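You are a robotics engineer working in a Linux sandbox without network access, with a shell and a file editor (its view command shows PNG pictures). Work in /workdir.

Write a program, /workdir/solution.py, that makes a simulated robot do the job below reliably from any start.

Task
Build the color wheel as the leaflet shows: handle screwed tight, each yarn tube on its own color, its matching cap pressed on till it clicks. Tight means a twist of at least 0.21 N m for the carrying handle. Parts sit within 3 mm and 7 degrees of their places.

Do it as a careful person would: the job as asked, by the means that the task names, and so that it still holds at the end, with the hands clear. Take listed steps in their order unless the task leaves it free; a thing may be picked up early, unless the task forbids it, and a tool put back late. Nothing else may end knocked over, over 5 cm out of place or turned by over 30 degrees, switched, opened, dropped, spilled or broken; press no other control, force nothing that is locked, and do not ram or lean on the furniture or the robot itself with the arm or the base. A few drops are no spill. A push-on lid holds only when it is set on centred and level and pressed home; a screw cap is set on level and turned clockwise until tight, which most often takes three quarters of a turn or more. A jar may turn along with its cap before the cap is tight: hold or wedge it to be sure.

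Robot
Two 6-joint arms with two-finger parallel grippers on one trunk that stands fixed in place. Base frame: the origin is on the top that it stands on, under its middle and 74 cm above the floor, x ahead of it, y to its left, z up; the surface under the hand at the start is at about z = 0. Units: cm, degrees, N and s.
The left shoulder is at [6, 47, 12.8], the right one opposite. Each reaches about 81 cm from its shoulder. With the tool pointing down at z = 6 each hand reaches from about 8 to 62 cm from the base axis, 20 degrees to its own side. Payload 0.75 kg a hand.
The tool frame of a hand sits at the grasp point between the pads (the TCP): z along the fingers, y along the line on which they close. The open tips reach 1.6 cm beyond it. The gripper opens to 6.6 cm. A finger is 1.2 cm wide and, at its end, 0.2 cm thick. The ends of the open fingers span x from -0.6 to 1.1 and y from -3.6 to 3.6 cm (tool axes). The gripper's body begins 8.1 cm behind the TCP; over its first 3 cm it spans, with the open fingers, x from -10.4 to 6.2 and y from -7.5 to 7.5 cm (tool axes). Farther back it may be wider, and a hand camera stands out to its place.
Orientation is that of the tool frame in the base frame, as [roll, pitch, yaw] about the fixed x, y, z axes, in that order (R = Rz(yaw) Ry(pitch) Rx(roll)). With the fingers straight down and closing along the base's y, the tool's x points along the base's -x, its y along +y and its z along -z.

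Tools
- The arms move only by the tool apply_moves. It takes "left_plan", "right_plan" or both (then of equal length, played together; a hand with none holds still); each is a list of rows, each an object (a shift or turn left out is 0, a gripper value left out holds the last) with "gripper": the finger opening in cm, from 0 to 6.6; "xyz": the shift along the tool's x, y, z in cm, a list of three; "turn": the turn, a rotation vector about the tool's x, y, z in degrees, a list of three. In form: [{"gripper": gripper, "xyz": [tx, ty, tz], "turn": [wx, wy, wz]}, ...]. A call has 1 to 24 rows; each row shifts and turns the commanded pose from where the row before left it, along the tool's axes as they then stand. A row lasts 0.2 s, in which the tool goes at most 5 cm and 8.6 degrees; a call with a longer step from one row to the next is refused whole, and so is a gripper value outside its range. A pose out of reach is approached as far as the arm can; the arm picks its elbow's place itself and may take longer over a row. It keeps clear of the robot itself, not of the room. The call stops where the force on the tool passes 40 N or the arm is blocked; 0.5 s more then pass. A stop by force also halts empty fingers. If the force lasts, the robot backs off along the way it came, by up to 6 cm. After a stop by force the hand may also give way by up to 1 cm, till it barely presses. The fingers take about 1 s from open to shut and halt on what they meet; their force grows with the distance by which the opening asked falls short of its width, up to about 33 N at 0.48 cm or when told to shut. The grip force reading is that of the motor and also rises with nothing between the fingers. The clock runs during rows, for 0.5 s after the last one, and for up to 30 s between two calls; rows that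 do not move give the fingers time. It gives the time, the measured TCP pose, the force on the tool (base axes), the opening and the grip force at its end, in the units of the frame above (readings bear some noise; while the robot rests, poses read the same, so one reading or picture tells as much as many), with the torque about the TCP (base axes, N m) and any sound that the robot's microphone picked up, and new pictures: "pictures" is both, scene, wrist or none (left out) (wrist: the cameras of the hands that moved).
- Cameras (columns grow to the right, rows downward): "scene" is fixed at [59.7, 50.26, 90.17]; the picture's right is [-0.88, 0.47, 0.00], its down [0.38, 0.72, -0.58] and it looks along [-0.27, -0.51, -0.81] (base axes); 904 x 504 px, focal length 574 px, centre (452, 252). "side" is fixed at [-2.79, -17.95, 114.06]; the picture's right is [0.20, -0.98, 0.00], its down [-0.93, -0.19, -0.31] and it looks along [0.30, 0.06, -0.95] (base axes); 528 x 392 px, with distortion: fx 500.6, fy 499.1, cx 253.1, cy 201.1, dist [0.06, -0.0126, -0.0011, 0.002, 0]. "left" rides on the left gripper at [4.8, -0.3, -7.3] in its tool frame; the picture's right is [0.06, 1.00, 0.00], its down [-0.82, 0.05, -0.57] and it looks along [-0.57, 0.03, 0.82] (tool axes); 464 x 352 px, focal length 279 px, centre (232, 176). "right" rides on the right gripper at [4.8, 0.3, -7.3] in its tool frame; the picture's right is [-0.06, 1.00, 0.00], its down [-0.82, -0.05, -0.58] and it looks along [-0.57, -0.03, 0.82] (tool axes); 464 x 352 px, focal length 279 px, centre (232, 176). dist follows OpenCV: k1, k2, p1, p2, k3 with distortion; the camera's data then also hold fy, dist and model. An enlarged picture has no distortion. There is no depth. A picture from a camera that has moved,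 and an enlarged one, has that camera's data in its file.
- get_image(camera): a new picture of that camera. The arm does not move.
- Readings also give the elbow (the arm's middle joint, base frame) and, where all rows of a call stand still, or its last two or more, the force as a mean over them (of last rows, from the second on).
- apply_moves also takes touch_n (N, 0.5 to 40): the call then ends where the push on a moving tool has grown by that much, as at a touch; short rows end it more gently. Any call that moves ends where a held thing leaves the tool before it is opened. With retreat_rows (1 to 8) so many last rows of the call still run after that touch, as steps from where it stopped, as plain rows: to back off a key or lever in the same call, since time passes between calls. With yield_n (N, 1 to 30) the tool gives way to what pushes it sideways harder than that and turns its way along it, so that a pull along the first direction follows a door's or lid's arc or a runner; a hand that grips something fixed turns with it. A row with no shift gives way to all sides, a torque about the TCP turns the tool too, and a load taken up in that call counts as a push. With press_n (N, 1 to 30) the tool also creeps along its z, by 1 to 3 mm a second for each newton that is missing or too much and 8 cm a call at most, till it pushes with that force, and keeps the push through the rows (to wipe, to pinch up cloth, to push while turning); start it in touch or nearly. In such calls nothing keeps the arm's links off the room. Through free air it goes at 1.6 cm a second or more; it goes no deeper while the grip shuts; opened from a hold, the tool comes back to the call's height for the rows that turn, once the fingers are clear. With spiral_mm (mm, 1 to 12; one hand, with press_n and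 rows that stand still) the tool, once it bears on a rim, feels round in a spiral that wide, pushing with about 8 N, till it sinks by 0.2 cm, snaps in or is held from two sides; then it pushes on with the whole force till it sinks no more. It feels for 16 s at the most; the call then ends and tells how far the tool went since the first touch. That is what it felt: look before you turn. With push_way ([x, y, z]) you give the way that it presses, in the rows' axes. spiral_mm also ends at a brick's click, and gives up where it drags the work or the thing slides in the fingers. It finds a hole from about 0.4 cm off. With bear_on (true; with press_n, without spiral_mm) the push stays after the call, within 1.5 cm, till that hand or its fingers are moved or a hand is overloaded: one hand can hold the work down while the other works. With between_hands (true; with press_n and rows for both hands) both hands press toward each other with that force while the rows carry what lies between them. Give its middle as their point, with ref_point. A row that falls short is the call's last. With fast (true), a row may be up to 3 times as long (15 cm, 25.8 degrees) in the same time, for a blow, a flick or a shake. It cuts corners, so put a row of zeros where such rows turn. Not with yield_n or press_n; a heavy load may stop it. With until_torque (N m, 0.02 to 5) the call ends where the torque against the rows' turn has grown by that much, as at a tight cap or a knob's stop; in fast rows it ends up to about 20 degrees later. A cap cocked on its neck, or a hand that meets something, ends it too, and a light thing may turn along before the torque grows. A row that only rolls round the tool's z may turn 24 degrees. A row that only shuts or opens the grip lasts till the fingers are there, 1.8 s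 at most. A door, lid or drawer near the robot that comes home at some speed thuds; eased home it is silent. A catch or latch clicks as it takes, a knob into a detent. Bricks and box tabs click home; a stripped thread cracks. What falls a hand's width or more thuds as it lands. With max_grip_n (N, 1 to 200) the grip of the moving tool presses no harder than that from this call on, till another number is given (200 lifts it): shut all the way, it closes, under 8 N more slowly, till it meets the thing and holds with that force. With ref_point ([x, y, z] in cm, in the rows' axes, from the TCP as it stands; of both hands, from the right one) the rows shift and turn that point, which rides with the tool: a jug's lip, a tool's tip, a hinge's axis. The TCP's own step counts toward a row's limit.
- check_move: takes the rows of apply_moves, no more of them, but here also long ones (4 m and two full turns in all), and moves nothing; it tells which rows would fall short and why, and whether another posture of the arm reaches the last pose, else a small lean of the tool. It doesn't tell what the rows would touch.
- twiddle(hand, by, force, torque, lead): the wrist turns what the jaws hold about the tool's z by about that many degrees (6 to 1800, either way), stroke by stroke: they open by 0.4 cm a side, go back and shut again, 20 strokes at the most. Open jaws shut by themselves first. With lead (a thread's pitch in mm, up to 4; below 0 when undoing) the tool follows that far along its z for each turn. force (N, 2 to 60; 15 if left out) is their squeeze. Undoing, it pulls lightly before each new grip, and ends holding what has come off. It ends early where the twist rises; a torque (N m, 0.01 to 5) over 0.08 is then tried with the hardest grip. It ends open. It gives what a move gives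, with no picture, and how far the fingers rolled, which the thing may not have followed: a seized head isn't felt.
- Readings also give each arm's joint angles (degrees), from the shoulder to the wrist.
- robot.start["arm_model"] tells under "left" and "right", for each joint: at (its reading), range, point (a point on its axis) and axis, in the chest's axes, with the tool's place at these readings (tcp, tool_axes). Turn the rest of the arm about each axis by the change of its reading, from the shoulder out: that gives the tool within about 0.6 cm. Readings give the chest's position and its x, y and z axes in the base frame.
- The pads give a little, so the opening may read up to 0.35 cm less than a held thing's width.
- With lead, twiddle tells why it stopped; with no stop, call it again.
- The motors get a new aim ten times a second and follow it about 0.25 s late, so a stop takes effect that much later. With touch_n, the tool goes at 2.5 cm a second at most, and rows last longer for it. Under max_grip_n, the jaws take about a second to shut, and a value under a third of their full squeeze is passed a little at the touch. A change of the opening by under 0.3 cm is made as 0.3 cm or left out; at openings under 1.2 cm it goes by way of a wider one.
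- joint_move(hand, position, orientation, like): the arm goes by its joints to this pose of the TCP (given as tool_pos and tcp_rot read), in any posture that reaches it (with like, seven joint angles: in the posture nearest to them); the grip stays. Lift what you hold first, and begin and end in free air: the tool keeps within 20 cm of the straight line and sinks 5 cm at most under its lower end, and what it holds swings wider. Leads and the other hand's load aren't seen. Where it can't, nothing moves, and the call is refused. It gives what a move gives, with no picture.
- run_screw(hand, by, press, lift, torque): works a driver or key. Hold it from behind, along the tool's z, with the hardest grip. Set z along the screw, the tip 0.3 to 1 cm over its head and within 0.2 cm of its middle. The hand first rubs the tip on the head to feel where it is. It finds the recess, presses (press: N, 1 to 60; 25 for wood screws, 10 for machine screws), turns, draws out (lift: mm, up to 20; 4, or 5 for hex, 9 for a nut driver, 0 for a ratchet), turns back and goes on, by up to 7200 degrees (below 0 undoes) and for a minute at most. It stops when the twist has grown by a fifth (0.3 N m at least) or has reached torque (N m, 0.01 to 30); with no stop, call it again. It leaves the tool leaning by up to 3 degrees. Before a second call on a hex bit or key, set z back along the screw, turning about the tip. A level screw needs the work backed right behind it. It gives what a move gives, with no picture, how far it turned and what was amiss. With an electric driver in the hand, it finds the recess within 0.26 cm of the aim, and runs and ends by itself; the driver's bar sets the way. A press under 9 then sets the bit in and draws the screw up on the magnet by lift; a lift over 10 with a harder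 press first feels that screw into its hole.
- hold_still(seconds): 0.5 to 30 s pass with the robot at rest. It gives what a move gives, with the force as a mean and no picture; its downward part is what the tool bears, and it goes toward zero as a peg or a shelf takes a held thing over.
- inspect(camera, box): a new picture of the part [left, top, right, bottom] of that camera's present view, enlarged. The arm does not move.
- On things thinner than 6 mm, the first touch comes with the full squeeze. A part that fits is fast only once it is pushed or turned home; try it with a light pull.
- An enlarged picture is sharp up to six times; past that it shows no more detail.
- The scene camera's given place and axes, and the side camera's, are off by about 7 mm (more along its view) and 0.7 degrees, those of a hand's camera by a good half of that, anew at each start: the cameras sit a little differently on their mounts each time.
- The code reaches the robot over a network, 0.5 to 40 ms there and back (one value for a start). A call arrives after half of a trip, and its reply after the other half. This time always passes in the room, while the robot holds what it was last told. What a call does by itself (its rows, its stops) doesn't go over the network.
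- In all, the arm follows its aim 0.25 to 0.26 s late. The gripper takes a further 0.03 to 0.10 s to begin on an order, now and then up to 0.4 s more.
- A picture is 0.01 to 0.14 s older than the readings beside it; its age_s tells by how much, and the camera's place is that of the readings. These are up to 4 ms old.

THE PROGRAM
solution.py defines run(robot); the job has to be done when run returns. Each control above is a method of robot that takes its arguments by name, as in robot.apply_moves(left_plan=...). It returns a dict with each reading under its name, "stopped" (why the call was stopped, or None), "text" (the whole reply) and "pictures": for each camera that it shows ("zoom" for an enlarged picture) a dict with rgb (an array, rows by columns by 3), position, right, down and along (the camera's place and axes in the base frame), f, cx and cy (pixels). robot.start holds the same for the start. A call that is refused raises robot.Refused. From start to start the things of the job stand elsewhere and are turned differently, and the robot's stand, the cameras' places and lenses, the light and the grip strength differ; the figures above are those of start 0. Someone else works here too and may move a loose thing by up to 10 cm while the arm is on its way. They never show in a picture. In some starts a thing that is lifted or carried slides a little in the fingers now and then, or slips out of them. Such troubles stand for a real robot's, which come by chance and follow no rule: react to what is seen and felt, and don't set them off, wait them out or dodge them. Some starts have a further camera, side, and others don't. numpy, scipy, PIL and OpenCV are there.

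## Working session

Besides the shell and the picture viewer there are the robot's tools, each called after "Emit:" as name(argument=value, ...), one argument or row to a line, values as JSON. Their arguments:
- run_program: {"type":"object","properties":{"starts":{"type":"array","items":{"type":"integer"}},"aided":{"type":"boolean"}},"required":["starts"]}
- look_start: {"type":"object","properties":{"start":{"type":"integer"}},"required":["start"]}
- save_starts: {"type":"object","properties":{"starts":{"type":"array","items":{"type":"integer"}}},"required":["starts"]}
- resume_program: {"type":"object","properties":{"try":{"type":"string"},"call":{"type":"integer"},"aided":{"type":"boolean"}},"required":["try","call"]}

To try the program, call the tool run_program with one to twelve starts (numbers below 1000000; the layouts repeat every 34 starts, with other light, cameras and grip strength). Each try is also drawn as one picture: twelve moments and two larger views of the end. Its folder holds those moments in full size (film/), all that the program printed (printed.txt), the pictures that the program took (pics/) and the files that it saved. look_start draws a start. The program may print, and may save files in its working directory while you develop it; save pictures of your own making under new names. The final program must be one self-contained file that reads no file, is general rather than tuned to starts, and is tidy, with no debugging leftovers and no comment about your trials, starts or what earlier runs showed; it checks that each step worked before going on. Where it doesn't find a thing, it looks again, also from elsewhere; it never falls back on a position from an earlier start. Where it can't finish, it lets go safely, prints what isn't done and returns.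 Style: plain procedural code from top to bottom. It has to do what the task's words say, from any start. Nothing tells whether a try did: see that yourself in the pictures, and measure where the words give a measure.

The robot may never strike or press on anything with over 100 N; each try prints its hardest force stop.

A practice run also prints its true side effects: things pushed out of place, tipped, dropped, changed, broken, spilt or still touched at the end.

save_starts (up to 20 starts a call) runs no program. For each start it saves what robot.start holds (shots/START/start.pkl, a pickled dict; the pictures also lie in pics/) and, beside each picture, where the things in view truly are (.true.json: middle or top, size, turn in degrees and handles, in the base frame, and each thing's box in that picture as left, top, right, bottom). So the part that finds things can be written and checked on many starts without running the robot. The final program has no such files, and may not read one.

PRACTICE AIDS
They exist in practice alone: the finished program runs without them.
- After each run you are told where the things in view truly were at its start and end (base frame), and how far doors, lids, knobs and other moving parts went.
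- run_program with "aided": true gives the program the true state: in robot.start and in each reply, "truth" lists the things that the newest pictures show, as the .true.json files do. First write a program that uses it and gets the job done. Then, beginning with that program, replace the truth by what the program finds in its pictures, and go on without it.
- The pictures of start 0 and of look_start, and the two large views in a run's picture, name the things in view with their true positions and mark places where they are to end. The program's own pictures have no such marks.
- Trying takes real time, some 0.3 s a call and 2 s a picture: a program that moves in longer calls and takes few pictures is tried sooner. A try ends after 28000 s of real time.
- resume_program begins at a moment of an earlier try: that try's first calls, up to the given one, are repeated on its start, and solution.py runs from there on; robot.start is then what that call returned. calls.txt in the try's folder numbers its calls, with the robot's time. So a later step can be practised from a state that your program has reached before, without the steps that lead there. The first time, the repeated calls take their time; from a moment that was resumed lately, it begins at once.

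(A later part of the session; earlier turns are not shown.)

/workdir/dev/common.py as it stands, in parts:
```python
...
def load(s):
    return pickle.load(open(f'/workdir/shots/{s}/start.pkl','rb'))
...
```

```bash
mkdir -p /workdir/src; cd /workdir/src; cat > 10_geom.py <<'E'
import math
from types import SimpleNamespace as Record

import cv2
import numpy as np
from scipy.optimize import least_squares
from scipy.signal import fftconvolve
from scipy.spatial.transform import Rotation

# ---------------------------------------------------------------- the robot (cm, degrees)

SHOULDER = {'left': np.array([6, 47, 12.8]), 'right': np.array([6, -47, 12.8])}
JOINT_SIGN = {'left': np.array([-1, 1, 1, -1, 1, -1.]), 'right': np.ones(6)}
UPPER_ARM, FOREARM, HAND, ELBOW_BEND = 30.585, 30.0, 19.972, 11.227
JOINT_LOW = np.array([-175, -104, 2, -175, -105, -175.])
JOINT_HIGH = np.array([175, 70, 178, 175, 126, 175.])
PARKED = np.array([0, -35, 100, 0, 100, 0.])
OPEN = 6.6
UP = np.array([0, 0, 1.])


class Trouble(Exception):
    """A step went wrong in a way that a fresh attempt may mend."""


# ---------------------------------------------------------------- geometry

def rot_y(angle):
    c, s = math.cos(math.radians(angle)), math.sin(math.radians(angle))
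    return np.array([[c, 0, s], [0, 1, 0], [-s, 0, c]])


def rot_z(angle):
    c, s = math.cos(math.radians(angle)), math.sin(math.radians(angle))
    return np.array([[c, -s, 0], [s, c, 0], [0, 0, 1]])


def turn_matrix(vector):
    return cv2.Rodrigues(np.radians(np.asarray(vector, float)))[0]


def turn_vector(matrix):
    return Rotation.from_matrix(matrix).as_rotvec(degrees=True)


def wrap(angle, period=360):
    return (angle + period / 2) % period - period / 2


def norm(v):
    return float(np.linalg.norm(v))


def unit(v):
    return v / np.maximum(np.linalg.norm(v, axis=-1, keepdims=True), 1e-9)


def heading(v):
    return math.degrees(math.atan2(v[1], v[0]))


def direction(angle):
    return rot_z(angle)[:, 0]


def angle_between(a, b):
    return math.degrees(math.acos(np.clip(unit(a) @ unit(b), -1, 1)))


def turn_onto(a, b):
    """The shortest rotation that takes direction a to direction b."""
    axis = np.cross(a, b)
    if norm(axis) < 1e-9:
        axis = np.cross(a, [0.3, 0.8, 0.5])
    return turn_matrix(unit(axis) * angle_between(a, b))


def at_height(point, z):
    return np.array([point[0], point[1], z], float)


# ---------------------------------------------------------------- kinematics

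def skeleton(q):
    """Elbow, wrist, TCP (from the shoulder) and tool axes at joint angles q."""
    waist = rot_z(q[0])
    elbow = UPPER_ARM * waist @ rot_y(q[1] + ELBOW_BEND)[:, 2]
    fore = waist @ rot_y(q[1] + q[2])
    wrist = elbow + FOREARM * fore[:, 2]
    axes = fore @ rot_z(q[3]) @ rot_y(q[4]) @ rot_z(q[5])
    return elbow, wrist, wrist + HAND * axes[:, 2], axes


def forward(shoulder, q):
    _, _, tcp, axes = skeleton(q)
    return shoulder + tcp, axes


def inverse(shoulder, p, axes, near=None):
    """Joint angles for a tool pose, or None; the wrist bends downward unless near says otherwise."""
    w = p - HAND * axes[:, 2] - shoulder
    d = norm(w)
    if not 8 < d < UPPER_ARM + FOREARM - 0.01:
        return None
    line = math.degrees(math.atan2(math.hypot(w[0], w[1]), w[2]))
    upper = line - math.degrees(math.acos((UPPER_ARM ** 2 + d * d - FOREARM ** 2) / (2 * UPPER_ARM * d)))
    fore = line + math.degrees(math.acos((FOREARM ** 2 + d * d - UPPER_ARM ** 2) / (2 * FOREARM * d)))
    m = (rot_z(heading(w)) @ rot_y(fore)).T @ axes
    q = np.array([heading(w), upper - ELBOW_BEND, fore - upper + ELBOW_BEND, heading(m[:, 2]),
                  math.degrees(math.acos(min(1, max(-1, m[2, 2])))), heading([-m[2, 0], m[2, 1]])])
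    if near is None:
        return q
    flipped = np.array([*q[:3], q[3] + 180, -q[4], q[5] + 180])
    q, flipped = near + wrap(q - near), near + wrap(flipped - near)
    return q if np.abs(q - near).sum() <= np.abs(flipped - near).sum() else flipped


def comfortable(q, margin=6):
    """Whether a posture keeps away from the joint limits and from a straight elbow or wrist."""
    return (q is not None and bool(np.all(q > JOINT_LOW + margin) and np.all(q < JOINT_HIGH - margin))
            and q[2] > 30 + margin and q[4] > 12 + margin and abs(q[3]) < 110)


def tool_down(yaw, lean=0.0):
    """Tool axes with the camera toward the heading yaw; a lean tips the hand's body that way too."""
    return rot_z(yaw) @ rot_y(lean) @ np.diag([1., -1, -1])


def weight_torques(q):
    """What the arm's own weight loads each joint with (N m)."""
    elbow, wrist, _, axes = skeleton(q)
    side = rot_z(q[0])[:, 1]
    fore = (wrist - elbow) / FOREARM
    hinge = axes @ rot_z(-q[5])[:, 1]
    moment = 0.35 * 3 * axes[:, 2] + 0.6 * (11 * axes[:, 2] - 2.5 * axes[:, 0])
    about_elbow = moment + 1.41 * FOREARM * fore
    about_shoulder = about_elbow + 2.24 * elbow
    pull = [0.0981 * np.array([-m[1], m[0], 0]) for m in (about_shoulder, about_elbow, moment)]
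    return np.array([0, pull[0] @ side, pull[1] @ side, pull[2] @ fore, pull[2] @ hinge, 0])

E
cat > 20_motion.py <<'E'

# ---------------------------------------------------------------- moving an arm
#
# An arm's record holds its motor readings (motors), the pose last commanded (aim) and its
# calibration (error); q, p and axes are the true joint angles and tool pose that follow.

ERROR_SPREAD = np.array([1.0, 1.0, 1.0, 2.0, 2.0, 2.0,      # joint zeros
                         0.25, 0.25, 0.15,                  # shoulder
                         0.4, 0.4, 0.4, 0.35, 0.35, 0.2,    # camera place and turn
                         0.01])                             # focal length


def new_arm(robot, name):
    arm = Record(robot=robot, name=name, error=np.zeros(len(ERROR_SPREAD)), side=np.zeros(6),
                 bias=np.zeros((3, 6)), held=None, other=None)
    take_readings(arm, robot.start)
    arm.aim = arm.motors - sag(arm.motors)
    return arm


def shoulder_of(arm):
    return SHOULDER[arm.name] + arm.error[6:9]


def joints_for(arm, p, axes, near=None):
    return inverse(shoulder_of(arm), p, axes, near)


def pose_at(arm, q):
    return forward(shoulder_of(arm), q)


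def take_readings(arm, reply):
    key = arm.name + '_'
    joints = np.delete(np.array(reply[key + 'joint angles'], float), 2) * JOINT_SIGN[arm.name]
    axes = Rotation.from_euler('xyz', reply[key + 'tcp_rot'], degrees=True).as_matrix()
    finer = inverse(SHOULDER[arm.name], np.array(reply[key + 'tool_pos']), axes, joints)
    arm.motors = finer if finer is not None and np.abs(finer - joints).max() < 1 else joints
    arm.width = reply[key + 'gripper_width']
    arm.force = np.array(reply.get(key + 'mean force', reply[key + 'contact_force']), float)
    arm.torque = np.array(reply[key + 'wrist_torque'], float)
    update_pose(arm)


def update_pose(arm):
    arm.q = arm.motors + arm.error[:6]
    arm.p, arm.axes = pose_at(arm, arm.q)


def sag(q):
    return weight_torques(q) * [0, 0.135, 0.15, 0.8, 0.2, 0]


def dead_band(q):
    return np.array([0.17, 0.1, 0.45, 0.13, 0.15, 0.33]) + np.abs(weight_torques(q)) * [0, 0.075, 0, 0, 0, 0]


def lose_aim(arm):
    """After the robot has changed its own aim, take it to be where the arm rests."""
    arm.aim = arm.motors - sag(arm.motors)
    arm.side = np.zeros(6)
    arm.bias[:] = 0


def play(arm, rows, **options):
    reply = arm.robot.apply_moves(**{arm.name + '_plan': rows}, **options)
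    take_readings(arm, reply)
    take_readings(arm.other, reply)
    return reply


def rows_to(arm, aims):
    """Rows that lead the commanded pose through these motor angles."""
    rows = []
    p, axes = forward(0, arm.aim)
    for aim in aims:
        p1, axes1 = forward(0, aim)
        rows.append({'xyz': (axes.T @ (p1 - p)).tolist(), 'turn': turn_vector(axes.T @ axes1).tolist()})
        p, axes = p1, axes1
    return rows


def aims_for(arm, goals):
    """Motor aims that bring the joints to these angles in spite of their weight and friction."""
    aims, last = [], arm.motors
    for goal in goals:
        moving = np.abs(goal - last) > 0.05
        arm.side = np.where(moving, np.sign(goal - last), arm.side)
        last = np.where(moving, goal, last)
        bias = arm.bias[arm.side.astype(int), np.arange(6)]
        aims.append(goal - sag(goal) + arm.side * dead_band(goal) + bias)
    return aims


def learn_lag(arm, goal, gain):
    miss = np.clip(goal - arm.motors, -1, 1) * gain
    arm.bias += 0.5 * miss
    arm.bias[arm.side.astype(int), np.arange(6)] += 0.5 * miss


def pace(path, step, turn):
    """Points along a joint path, at most step cm and turn degrees apart and closer at both ends."""
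    poses = [forward(0, q) for q in path]
    cost = [max(norm(b[0] - a[0]) / step, norm(turn_vector(a[1].T @ b[1])) / turn, 1e-6)
            for a, b in zip(poses, poses[1:])]
    along = np.concatenate([[0], np.cumsum(cost)])
    if along[-1] <= 0.4:
        return [path[-1]]
    count = max(2, math.ceil(along[-1] + 1.1))
    weights = np.ones(count)
    weights[0], weights[-1] = 0.55, 0.35
    marks = np.cumsum(weights) / weights.sum() * along[-1]
    path = np.array(path)
    return list(np.stack([np.interp(marks, along, path[:, j]) for j in range(6)], 1))


def follow(arm, path, step=3.0, turn=6.0, grip=None, rest=0, free=True, **options):
    """Run along a path of true joint angles and return the last reply."""
    goals = [q - arm.error[:6] for q in pace([arm.q] + list(path), step, turn)]
    aims = aims_for(arm, goals)
    aims += [aims[-1]] * rest
    rows = rows_to(arm, aims)
    while any(norm(r['xyz']) > 4.95 or norm(r['turn']) > 8.5 for r in rows) and (
            'touch_n' in options or any(norm(r['xyz']) > 14 or norm(r['turn']) > 25 for r in rows)):
        aims = [a for pair in zip([arm.aim] + aims, aims) for a in ((pair[0] + pair[1]) / 2, pair[1])]
        rows = rows_to(arm, aims)
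    if grip is not None:
        rows[0]['gripper'] = grip
    for first in range(0, len(rows), 24):
        some = rows[first:first + 24]
        fast = {'fast': True} if any(norm(r['xyz']) > 4.95 or norm(r['turn']) > 8.5 for r in some) else {}
        reply = play(arm, some, **fast, **options)
        if reply['stopped']:
            lose_aim(arm)
            return reply
        arm.aim = aims[first + len(some) - 1]
    if free:
        learn_lag(arm, goals[-1], 0.5)
    return reply


def straight_path(arm, p, axes, start=None):
    """Joint angles along the straight line to a pose, or None where it leaves the arm's reach."""
    q = arm.q if start is None else start
    p0, axes0 = pose_at(arm, q)
    turn = turn_vector(axes0.T @ axes)
    count = max(1, math.ceil(norm(p - p0) / 1.5), math.ceil(norm(turn) / 6))
    path = []
    for t in np.arange(1, count + 1) / count:
        q = joints_for(arm, p0 + t * (p - p0), axes0 @ turn_matrix(t * turn), q)
        if q is None or np.any(q < JOINT_LOW + 2) or np.any(q > JOINT_HIGH - 2):
            return None
        path.append(q)
    return path


def glide(arm, p, axes=None, **options):
    path = straight_path(arm, p, arm.axes if axes is None else axes)
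    if path is None:
        raise Trouble(f'the {arm.name} arm does not reach {np.round(p, 1)}')
    return follow(arm, path, **options)


def settle(arm, p, axes, within=0.06, tip=0.0, tries=5):
    """Correct the pose until the point tip cm beyond the TCP is that near its place."""
    goal = joints_for(arm, p, axes, arm.q)
    if goal is None:
        raise Trouble(f'the {arm.name} arm does not reach {np.round(p, 1)}')
    goal = goal - arm.error[:6]
    for attempt in range(tries + 1):
        miss = p - arm.p + tip * (axes[:, 2] - arm.axes[:, 2])
        miss = norm(miss * [1, 1, 0.5])
        if attempt == tries or (miss < within and norm(turn_vector(axes.T @ arm.axes)) < 0.5 + 4 * within):
            return miss
        aims = aims_for(arm, [goal])
        if play(arm, rows_to(arm, aims) + [{}])['stopped']:
            lose_aim(arm)
            raise Trouble(f'the {arm.name} hand met something')
        arm.aim = aims[-1]
        learn_lag(arm, goal, 0.9)


def set_grip(arm, width, force=None):
    options = {} if force is None else {'max_grip_n': force}
    return play(arm, [{'gripper': width}], **options)

E
cat > 30_camera.py <<'E'

# ---------------------------------------------------------------- pictures

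COLORS = ('red', 'orange', 'yellow', 'green', 'blue', 'purple')    # clockwise round the wheel
HUES = np.array([357, 26, 50, 133, 222, 275.])
CAMERA_PLACE = {'left': np.array([4.75, -0.285, -7.25]), 'right': np.array([4.75, 0.285, -7.25])}
CAMERA_AXES = {'left': rot_z(176.55) @ rot_y(35.1) @ rot_z(-90), 'right': rot_z(-176.55) @ rot_y(35.1) @ rot_z(-90)}


def as_view(picture):
    axes = np.stack([picture['right'], picture['down'], picture['along']], 1)
    return Record(rgb=picture['rgb'], place=np.array(picture['position'], float), axes=axes, f=picture['f'],
                  centre=np.array([picture['cx'], picture['cy']]), hand=None, labels=None)


def hand_camera(name, error, q):
    """Place and axes of a hand's camera at the true joint angles q."""
    p, axes = forward(SHOULDER[name] + error[6:9], q)
    return p + axes @ (CAMERA_PLACE[name] + error[9:12]), axes @ turn_matrix(error[12:15]) @ CAMERA_AXES[name]


def apply_calibration(view, error):
    q = view.motors + error[:6]
    view.place, view.axes = hand_camera(view.hand, error, q)
    view.tool = forward(SHOULDER[view.hand] + error[6:9], q)
    view.f = view.given_f * (1 + error[15])


def hand_view(arm, picture):
    view = as_view(picture)
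    axes = Rotation.from_matrix(view.axes @ CAMERA_AXES[arm.name].T).as_matrix()
    motors = inverse(SHOULDER[arm.name], view.place - axes @ CAMERA_PLACE[arm.name], axes, arm.motors)
    view.motors = arm.motors if motors is None else motors
    view.hand, view.given_f, view.width = arm.name, view.f, arm.width
    apply_calibration(view, arm.error)
    return view


def look(arm):
    return hand_view(arm, arm.robot.get_image(camera=arm.name)['pictures'][arm.name])


def project(view, points):
    local = (np.asarray(points, float) - view.place) @ view.axes
    return view.centre + view.f * local[..., :2] / np.maximum(local[..., 2:], 0.5)


def rays(view, pixels):
    flat = (np.asarray(pixels, float) - view.centre) / view.f
    return unit(np.concatenate([flat, np.ones_like(flat[..., :1])], -1) @ view.axes.T)


def on_level(view, pixels, z):
    d = rays(view, pixels)
    return view.place + d * (z - view.place[2]) / np.minimum(d[..., 2:], -0.02)


def in_picture(view, pixels, border=2):
    return np.all((pixels > border) & (pixels < np.array(view.rgb.shape[1::-1]) - border), -1)


def sample(image, pixels, nearest=False, outside=None):
    grid = np.clip(pixels - 0.5, -1e4, 1e4).astype(np.float32).reshape(len(pixels), -1, 2)
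    border = {'borderMode': cv2.BORDER_REPLICATE} if outside is None else {'borderValue': outside}
    values = cv2.remap(image, grid, None, cv2.INTER_NEAREST if nearest else cv2.INTER_LINEAR, **border)
    return values.reshape(pixels.shape[:-1] + image.shape[2:])


def level_grid(centre, half, cell, z):
    """Points of a level square; rows run along x and columns along y."""
    steps = np.arange(-round(half / cell), round(half / cell) + 1) * cell
    x, y = np.meshgrid(centre[0] + steps, centre[1] + steps, indexing='ij')
    return np.stack([x, y, np.full_like(x, z)], -1)


def color_labels(view):
    """For each pixel the number of the wheel color that it shows, or -1."""
    if view.labels is None:
        hsv = cv2.cvtColor(view.rgb.astype(np.float32) / 255, cv2.COLOR_RGB2HSV)
        table = np.abs(wrap(np.arange(361)[:, None] - HUES)).argmin(1).astype(np.int16)
        view.labels = table[hsv[..., 0].astype(int)]
        view.labels[(hsv[..., 1] < 0.36) | (hsv[..., 2] < 0.15)] = -1
    return view.labels


def image_normals(view, points, tangents, outward):
    """Pixels of edge points and the unit normals of the edges there, on the outward side."""
    pixels = project(view, points)
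    t = unit(project(view, points + 0.01 * tangents) - pixels)
    normals = np.stack([t[:, 1], -t[:, 0]], 1)
    side = ((project(view, points + 0.01 * outward) - pixels) * normals).sum(1)
    return pixels, normals * np.where(side < 0, -1, 1)[:, None]


def strongest_rise(image, pixels, normals, reach):
    """Where the image rises most along each normal, and by how much per pixel."""
    steps = np.arange(-reach - 1, reach + 1.01, 0.5)
    profile = sample(image, pixels[:, None] + steps[None, :, None] * normals[:, None])
    rise = profile[:, 2:] - profile[:, :-2]
    best = rise[:, 1:-1].argmax(1) + 1
    before, peak, after = (rise[np.arange(len(pixels)), best + k] for k in (-1, 0, 1))
    shift = np.clip(0.5 * (before - after) / np.minimum(before - 2 * peak + after, -1e-6), -1, 1)
    return pixels + (steps[1:-1][best] + 0.5 * shift)[:, None] * normals, peak


def moved_view(view, change):
    return Record(**{**vars(view), 'place': view.place + change[:3], 'axes': turn_matrix(change[3:]) @ view.axes})

E
cat > 40_wheel.py <<'E'

# ---------------------------------------------------------------- the wheel base
#
# The wheel's pose is its middle (x, y) and the heading of its red sector.

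WHEEL_RADIUS, WHEEL_TOP, RING_CIRCLE = 10.5, 1.0, 6.2
POST_TOP, STUD_TOP = 7.1, 8.5


def wheel_pattern():
    """Points on the sectors' edges, with the outward normal and the sector's number."""
    rows = []
    for k in range(6):
        for angle in np.linspace(-26, 26, 14):
            rows.append([*10.27 * direction(angle - 60 * k), *direction(angle - 60 * k), k])
        for angle in np.linspace(-22, 22, 6):
            rows.append([*3.59 * direction(angle - 60 * k), *-direction(angle - 60 * k), k])
        for side in (-1, 1):
            line = rot_z(side * 28.75 - 60 * k)
            rows += [[*r * line[:, 0], *side * line[:, 1], k] for r in np.linspace(4, 9.9, 10)]
    rows = np.array(rows)
    return rows[:, :3], rows[:, 3:6], rows[:, 6].astype(int)


SECTOR_POINTS, SECTOR_NORMALS, SECTOR_NUMBERS = wheel_pattern()


def on_wheel(wheel, points, z=WHEEL_TOP):
    return np.asarray(points) @ rot_z(wheel[2]).T + at_height(wheel, z)


def spot_wheel(view, around, half):
    """The wheel's rough pose from the run of its colors, and the share of it that showed."""
    cell = 0.35
    grid = level_grid(around, half + WHEEL_RADIUS, cell, WHEEL_TOP)
    labels = sample(color_labels(view), project(view, grid), nearest=True, outside=-1)
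    phase = np.where(labels >= 0, np.exp(1j * np.radians(60 * labels)), 0)
    disc = level_grid((0, 0), WHEEL_RADIUS, cell, 0)
    r = np.hypot(disc[..., 0], disc[..., 1])
    template = np.exp(1j * np.arctan2(disc[..., 1], disc[..., 0])) * ((r > 3.6) & (r < 10.3))
    match = fftconvolve(phase, template[::-1, ::-1], 'same') / np.abs(template).sum()
    best = np.unravel_index(np.abs(match).argmax(), match.shape)
    return np.array([*grid[best][:2], np.degrees(np.angle(match[best]))]), abs(match[best])


def sector_edges(view, wheel, reach):
    """Sector edges found near where the pose puts them: pattern points, pixels and normals."""
    outward = SECTOR_NORMALS @ rot_z(wheel[2]).T
    pixels, normals = image_normals(view, on_wheel(wheel, SECTOR_POINTS), np.cross(outward, UP), outward)
    whiteness = cv2.GaussianBlur(view.rgb.min(2).astype(np.float32), (0, 0), 0.6)
    found, rise = strongest_rise(whiteness, pixels, normals, reach)
    inside = sample(color_labels(view), found - 2.5 * normals, nearest=True, outside=-1)
    good = in_picture(view, found, 4) & (rise > 10) & (inside == SECTOR_NUMBERS)
    return SECTOR_POINTS[good], found[good], normals[good]


def edge_misses(view, wheel, edges):
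    points, found, normals = edges
    return ((project(view, on_wheel(wheel, points)) - found) * normals).sum(1)


def match_pattern(view, around):
    """Sector edges and the wheel's rough pose in a view whose own pose is still uncertain."""
    wheel, share = spot_wheel(view, around, 12)
    if share < 0.3:
        return None
    for reach in (10, 6, 3, 2):
        edges = sector_edges(view, wheel, reach)
        if len(edges[0]) < 90:
            return None
        fit = least_squares(lambda x: edge_misses(moved_view(view, x), wheel, edges), np.zeros(6),
                            loss='cauchy', f_scale=reach / 8, max_nfev=12)
        view = moved_view(view, fit.x)
    return (edges, wheel) if np.median(np.abs(fit.fun)) < 0.6 else None


def solve_calibration(arms, sightings, wheel):
    """Fit both arms' errors and the wheel's pose to all sightings; gives each one's median miss."""
    size = len(ERROR_SPREAD)

    def misses(x):
        errors = {arm.name: x[k * size:(k + 1) * size] * ERROR_SPREAD for k, arm in enumerate(arms)}
        for view, _ in sightings:
            apply_calibration(view, errors[view.hand])
        return [edge_misses(view, x[-3:], edges) for view, edges in sightings]

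    def residuals(x):
        return np.concatenate([np.concatenate(misses(x)) / 0.9, x[:-3]])

    x = np.concatenate([arm.error / ERROR_SPREAD for arm in arms] + [wheel])
    x = least_squares(residuals, x, max_nfev=8).x
    x = least_squares(residuals, x, loss='soft_l1', f_scale=1.0, max_nfev=12).x
    for k, arm in enumerate(arms):
        arm.error = x[k * size:(k + 1) * size] * ERROR_SPREAD
        update_pose(arm)
    return x[-3:], [np.median(np.abs(m)) for m in misses(x)]


def telling_postures(arm, wheel, count, allowed, seed):
    """Postures that look at the wheel and together tell most about the arm's errors."""
    rng = np.random.default_rng(seed)
    middle = at_height(wheel, WHEEL_TOP)
    marks = middle + 10 * np.array([direction(a) for a in range(0, 360, 60)])
    options = []
    for _ in range(4000):
        gaze = rot_z(rng.uniform(-180, 180)) @ rot_y(180 + rng.uniform(0, 45)) @ rot_z(rng.uniform(-180, 180))
        axes = gaze @ rot_y(35)
        place = middle - 2 * gaze[:, 0] - rng.uniform(24, 34) * gaze[:, 2]
        q = joints_for(arm, place - axes @ CAMERA_PLACE[arm.name], axes)
        if comfortable(q) and abs(q[5]) < 150 and allowed(q):
            options.append(q)
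            if len(options) == 70:
                break

    def seen(q, error):
        place, axes = hand_camera(arm.name, error, q + error[:6])
        local = (marks - place) @ axes
        return (280 * (1 + error[15]) * local[:, :2] / local[:, 2:]).ravel()

    slopes = [np.stack([seen(q, e) - seen(q, 0 * e) for e in np.diag(ERROR_SPREAD)], 1) / 0.4 for q in options]
    known, chosen = np.eye(len(ERROR_SPREAD)), []
    while options and len(chosen) < count:
        best = int(np.argmax([np.linalg.slogdet(known + s.T @ s)[1] for s in slopes]))
        slope = slopes.pop(best)
        known += slope.T @ slope
        chosen.append(options.pop(best))
    return sorted(chosen, key=lambda q: q[5])

E
cd ../dev; cat > build.py <<'E'
import glob
def source(upto='99'):
    return ''.join(open(f).read() for f in sorted(glob.glob('/workdir/src/*.py')) if f.split('/')[-1][:2]<=upto)
if __name__=='__main__':
    open('/workdir/dev/lib.py','w').write(source())
E
python3 build.py; cat > t1.py <<'E'
from lib import *; import common as cm, pickle, time
np.set_printoptions(precision=2,suppress=True,linewidth=200)
for s in (4,8,10,23):
    D=pickle.load(open(f'../runs/005_start{s}/log.pkl','rb')); w=D['T']['color wheel base']
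    st=cm.load(s); rob=Record(start=st); t=time.time()
    print(w['centre'],w['yaw']+90, spot_wheel(as_view(st['pictures']['scene']),(28,0),25))
    for sub in (slice(0,None),slice(0,None,3),slice(1,None,3),slice(2,None,3)):
        arms=[new_arm(rob,h) for h in ('left','right')]; S=[]
        for l in D['log'][sub]:
            a=arms[l['h']=='right']; take_readings(a,l['r']); v=hand_view(a,l['r']['pictures'][a.name]); m=match_pattern(v,w['centre'])
            if m: S.append((v,m[0])); wh=m[1]
        t=time.time(); wheel,ms=solve_calibration(arms,S,wh)
        print(len(S),wheel,np.max(ms).round(2),round(time.time()-t,1)); 
        for a in arms: print('    ',a.error[:15],(a.error[15]*100).round(1))
t=time.time(); print(np.array(telling_postures(arms[0],wheel,8,lambda q:True,0)),time.time()-t)
E
python3 t1.py
```

```text
[34.2, 1.8, 4.3] -1.0 (array([34.3 ,  1.05, -1.19]), np.float64(0.8728541519662093))
44 [34.45  1.6  -1.19] 0.32 0.8
     [ 0.2   0.05 -0.32 -1.16 -1.12  0.41 -0.01  0.01 -0.03  0.24  0.25 -0.42 -0.49  0.06 -0.  ] -1.4
     [-0.4   0.11  0.32 -0.23 -0.24  2.34  0.01 -0.01  0.11 -0.98  0.29  0.91  0.17 -0.22  0.01] -0.9
15 [34.45  1.58 -1.07] 0.27 0.3
     [ 0.21  0.03 -0.31 -1.17 -1.12  0.31 -0.01 -0.02 -0.07  0.21  0.26 -0.37 -0.43  0.04 -0.  ] -1.7
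     [-0.42  0.02  0.47 -0.24 -0.29  2.26  0.01  0.02  0.12 -0.88  0.33  0.81  0.29 -0.27  0.01] -0.4
15 [34.41  1.62 -1.02] 0.26 0.3
     [ 0.25 -0.15 -0.08 -1.22 -1.15  0.42 -0.   -0.09 -0.08  0.26  0.34 -0.48 -0.29  0.05 -0.  ] -1.3
     [-0.35  0.06  0.4  -0.31 -0.2   2.18  0.    0.09  0.06 -1.02  0.26  0.97  0.18 -0.27  0.01] -1.5
14 [34.25  1.61 -1.4 ] 0.25 0.3
     [-0.06  0.03 -0.41 -1.19 -1.07  0.34 -0.01  0.17 -0.09  0.26  0.21 -0.39 -0.56 -0.02 -0.  ] -1.4
     [-0.09  0.11  0.27 -0.27 -0.26  2.79  0.01 -0.17  0.07 -1.05  0.3   0.86 -0.06 -0.    0.01] -0.9
[34.4, 7.4, 4.3] 71.0 (array([33.6 ,  8.4 , 70.49]), np.float64(0.8747764826504669))
44 [34.56  7.28 70.51] 0.32 1.4
     [-1.36  0.35 -0.73  2.4  -0.95  1.58 -0.05 -0.1  -0.11 -0.18  0.25  0.08 -0.39 -0.18  0.01] -1.3
     [-0.44 -0.08  0.1  -0.51  1.01 -2.48  0.05  0.1  -0.04  0.23 -0.05  0.06 -0.12 -0.33 -0.01] -0.8
15 [34.56  7.28 70.58] 0.25 0.3
     [-1.35  0.34 -0.65  2.41 -0.99  1.56 -0.05 -0.13 -0.11 -0.17  0.27  0.04 -0.33 -0.17  0.01] -1.3
     [-0.44 -0.02  0.12 -0.53  1.01 -2.56  0.05  0.13  0.01  0.18 -0.07  0.1  -0.14 -0.33 -0.01] -1.2
15 [34.5   7.26 70.32] 0.25 0.4
     [-1.43  0.38 -0.71  2.4  -0.95  1.68 -0.05 -0.09 -0.06 -0.21  0.24  0.22 -0.46 -0.27  0.01] -1.7
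     [-0.38 -0.21  0.33 -0.54  0.92 -2.24  0.05  0.09  0.05  0.08 -0.06  0.24 -0.23 -0.24 -0.01] -1.4
14 [34.63  7.28 70.69] 0.25 0.3
     [-1.26  0.32 -0.73  2.39 -0.92  1.56 -0.05 -0.16 -0.1  -0.23  0.3   0.05 -0.28 -0.08  0.01] -1.2
     [-0.52  0.1  -0.   -0.52  1.04 -2.73  0.05  0.16  0.    0.26 -0.06 -0.04 -0.06 -0.31 -0.01] -0.7
[23.1, -4.3, 4.3] 185.0 (array([  25.2 ,   -4.9 , -174.56]), np.float64(0.8589287887310731))
44 [  23.2    -4.22 -174.61] 0.4 1.1
     [-0.4  -0.09 -0.32  1.12  0.39 -1.63 -0.04  0.08 -0.09  0.22  0.37 -0.31  0.1   0.   -0.02] -1.2
     [-0.72 -0.51 -0.01  2.46  0.14  1.4   0.04 -0.08 -0.05  0.08 -0.02  0.37 -0.01 -0.25  0.01] -1.6
15 [  23.08   -4.22 -174.66] 0.34 0.4
     [-0.52 -0.13 -0.34  1.08  0.39 -1.65 -0.04  0.15 -0.15  0.24  0.43 -0.37  0.23  0.02 -0.02] -0.9
     [-0.58 -0.48 -0.09  2.49  0.18  1.59  0.04 -0.15 -0.09  0.07 -0.02  0.32 -0.08 -0.2   0.01] -1.4
15 [  23.04   -4.21 -174.28] 0.3 0.4
     [-0.52 -0.23 -0.19  1.04  0.32 -2.   -0.03  0.16 -0.11  0.26  0.39 -0.26  0.25 -0.09 -0.02] -1.1
     [-0.49 -0.39 -0.09  2.46  0.16  1.31  0.03 -0.16 -0.01  0.08 -0.01  0.45  0.03 -0.32  0.01] -1.7
14 [  23.14   -4.14 -174.84] 0.24 0.4
     [-0.46  0.   -0.32  1.13  0.37 -1.53 -0.04  0.18 -0.01  0.16  0.32 -0.18 -0.06 -0.02 -0.02] -1.7
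     [-0.66 -0.35 -0.17  2.55  0.05  1.58  0.04 -0.18  0.15  0.15 -0.08  0.46 -0.2  -0.37  0.01] -1.2
[29.2, -2.4, 4.3] 107.0 (array([ 30.8 ,   1.4 , 104.85]), np.float64(0.7691085866816951))
44 [ 29.09  -2.76 106.51] 0.34 0.9
     [-0.37 -0.31  0.14 -0.17 -0.59  0.71 -0.   -0.12 -0.12 -0.08  0.23 -0.15 -0.08  0.17  0.  ] -1.4
     [ 0.29  0.17 -0.34 -2.82  2.19  2.09  0.    0.12 -0.08 -0.36 -0.21  0.65  0.57 -0.11  0.02] -1.5
15 [ 29.08  -2.68 106.67] 0.27 0.4
     [-0.4  -0.25  0.12 -0.11 -0.56  0.49 -0.   -0.07 -0.08 -0.11  0.2  -0.05 -0.07  0.11  0.  ] -1.8
     [ 0.29  0.38 -0.6  -2.73  2.23  1.95  0.    0.07 -0.11 -0.27 -0.22  0.52  0.62 -0.12  0.02] -1.1
15 [ 29.14  -2.79 106.45] 0.29 0.4
     [-0.31 -0.16  0.08 -0.16 -0.58  0.81 -0.   -0.17 -0.01 -0.17  0.21 -0.08 -0.15  0.25  0.  ] -1.8
     [ 0.2   0.14 -0.3  -2.83  2.23  2.08  0.    0.17 -0.07 -0.34 -0.19  0.72  0.62 -0.19  0.02] -1.6
14 [ 29.05  -2.78 106.54] 0.22 0.4
     [-0.45 -0.19  0.11 -0.15 -0.62  0.67 -0.   -0.12 -0.06 -0.02  0.27 -0.19  0.04  0.11  0.  ] -1.3
     [ 0.33  0.2  -0.27 -2.84  2.18  2.08  0.    0.12 -0.09 -0.4  -0.24  0.66  0.51 -0.1   0.02] -1.9
[[ -79.14   35.65   51.26    9.57   83.76 -125.48]
 [ -34.12   18.41  108.95  -77.34   69.07  -37.46]
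 [ -41.96   -9.55  140.92 -104.65   46.05  -24.54]
 [ -42.61   44.24   46.1   -33.06  110.31   10.27]
 [ -95.28   26.98   67.96   47.62  103.44   26.63]
 [ -82.46    1.24  127.12  100.72   32.41   58.73]
 [ -94.92   32.05   82.93   67.16   74.37   93.19]
 [ -53.22   17.94   79.93   -9.49   57.11  139.71]] 0.07436704635620117
```

```bash
cd /workdir; ls; ls src dev runs; cat src/10_geom.py
```

```text
dev
pics
runs
shots
solution.py
src
start0
view
dev:
__pycache__
build.py
cal0.pkl
cal1.py
cal2.py
cal3.py
cal4.py
common.py
fr.py
kin0.py
lib.py
m.py
pnp0.py
t1.py

runs:
003_start4
004_start4
005_start10
005_start23
005_start4
005_start8

src:
10_geom.py
20_motion.py
30_camera.py
40_wheel.py
import math
from types import SimpleNamespace as Record

import cv2
import numpy as np
from scipy.optimize import least_squares
from scipy.signal import fftconvolve
from scipy.spatial.transform import Rotation

# ---------------------------------------------------------------- the robot (cm, degrees)

SHOULDER = {'left': np.array([6, 47, 12.8]), 'right': np.array([6, -47, 12.8])}
JOINT_SIGN = {'left': np.array([-1, 1, 1, -1, 1, -1.]), 'right': np.ones(6)}
UPPER_ARM, FOREARM, HAND, ELBOW_BEND = 30.585, 30.0, 19.972, 11.227
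JOINT_LOW = np.array([-175, -104, 2, -175, -105, -175.])
JOINT_HIGH = np.array([175, 70, 178, 175, 126, 175.])
PARKED = np.array([0, -35, 100, 0, 100, 0.])
OPEN = 6.6
UP = np.array([0, 0, 1.])


class Trouble(Exception):
    """A step went wrong in a way that a fresh attempt may mend."""


# ---------------------------------------------------------------- geometry

def rot_y(angle):
    c, s = math.cos(math.radians(angle)), math.sin(math.radians(angle))
    return np.array([[c, 0, s], [0, 1, 0], [-s, 0, c]])


def rot_z(angle):
    c, s = math.cos(math.radians(angle)), math.sin(math.radians(angle))
    return np.array([[c, -s, 0], [s, c, 0], [0, 0, 1]])


def turn_matrix(vector):
    return cv2.Rodrigues(np.radians(np.asarray(vector, float)))[0]


def turn_vector(matrix):
    return Rotation.from_matrix(matrix).as_rotvec(degrees=True)


def wrap(angle, period=360):
    return (angle + period / 2) % period - period / 2


def norm(v):
    return float(np.linalg.norm(v))


def unit(v):
    return v / np.maximum(np.linalg.norm(v, axis=-1, keepdims=True), 1e-9)


def heading(v):
    return math.degrees(math.atan2(v[1], v[0]))


def direction(angle):
    return rot_z(angle)[:, 0]


def angle_between(a, b):
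    return math.degrees(math.acos(np.clip(unit(a) @ unit(b), -1, 1)))


def turn_onto(a, b):
    """The shortest rotation that takes direction a to direction b."""
    axis = np.cross(a, b)
    if norm(axis) < 1e-9:
        axis = np.cross(a, [0.3, 0.8, 0.5])
    return turn_matrix(unit(axis) * angle_between(a, b))


def at_height(point, z):
    return np.array([point[0], point[1], z], float)


# ---------------------------------------------------------------- kinematics

def skeleton(q):
    """Elbow, wrist, TCP (from the shoulder) and tool axes at joint angles q."""
    waist = rot_z(q[0])
    elbow = UPPER_ARM * waist @ rot_y(q[1] + ELBOW_BEND)[:, 2]
    fore = waist @ rot_y(q[1] + q[2])
    wrist = elbow + FOREARM * fore[:, 2]
    axes = fore @ rot_z(q[3]) @ rot_y(q[4]) @ rot_z(q[5])
    return elbow, wrist, wrist + HAND * axes[:, 2], axes


def forward(shoulder, q):
    _, _, tcp, axes = skeleton(q)
    return shoulder + tcp, axes


def inverse(shoulder, p, axes, near=None):
    """Joint angles for a tool pose, or None; the wrist bends downward unless near says otherwise."""
    w = p - HAND * axes[:, 2] - shoulder
    d = norm(w)
    if not 8 < d < UPPER_ARM + FOREARM - 0.01:
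        return None
    line = math.degrees(math.atan2(math.hypot(w[0], w[1]), w[2]))
    upper = line - math.degrees(math.acos((UPPER_ARM ** 2 + d * d - FOREARM ** 2) / (2 * UPPER_ARM * d)))
    fore = line + math.degrees(math.acos((FOREARM ** 2 + d * d - UPPER_ARM ** 2) / (2 * FOREARM * d)))
    m = (rot_z(heading(w)) @ rot_y(fore)).T @ axes
    q = np.array([heading(w), upper - ELBOW_BEND, fore - upper + ELBOW_BEND, heading(m[:, 2]),
                  math.degrees(math.acos(min(1, max(-1, m[2, 2])))), heading([-m[2, 0], m[2, 1]])])
    if near is None:
        return q
    flipped = np.array([*q[:3], q[3] + 180, -q[4], q[5] + 180])
    q, flipped = near + wrap(q - near), near + wrap(flipped - near)
    return q if np.abs(q - near).sum() <= np.abs(flipped - near).sum() else flipped


def comfortable(q, margin=6):
    """Whether a posture keeps away from the joint limits and from a straight elbow or wrist."""
    return (q is not None and bool(np.all(q > JOINT_LOW + margin) and np.all(q < JOINT_HIGH - margin))
            and q[2] > 30 + margin and q[4] > 12 + margin and abs(q[3]) < 110)


def tool_down(yaw, lean=0.0):
    """Tool axes with the camera toward the heading yaw; a lean tips the hand's body that way too."""
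    return rot_z(yaw) @ rot_y(lean) @ np.diag([1., -1, -1])


def weight_torques(q):
    """What the arm's own weight loads each joint with (N m)."""
    elbow, wrist, _, axes = skeleton(q)
    side = rot_z(q[0])[:, 1]
    fore = (wrist - elbow) / FOREARM
    hinge = axes @ rot_z(-q[5])[:, 1]
    moment = 0.35 * 3 * axes[:, 2] + 0.6 * (11 * axes[:, 2] - 2.5 * axes[:, 0])
    about_elbow = moment + 1.41 * FOREARM * fore
    about_shoulder = about_elbow + 2.24 * elbow
    pull = [0.0981 * np.array([-m[1], m[0], 0]) for m in (about_shoulder, about_elbow, moment)]
    return np.array([0, pull[0] @ side, pull[1] @ side, pull[2] @ fore, pull[2] @ hinge, 0])
```

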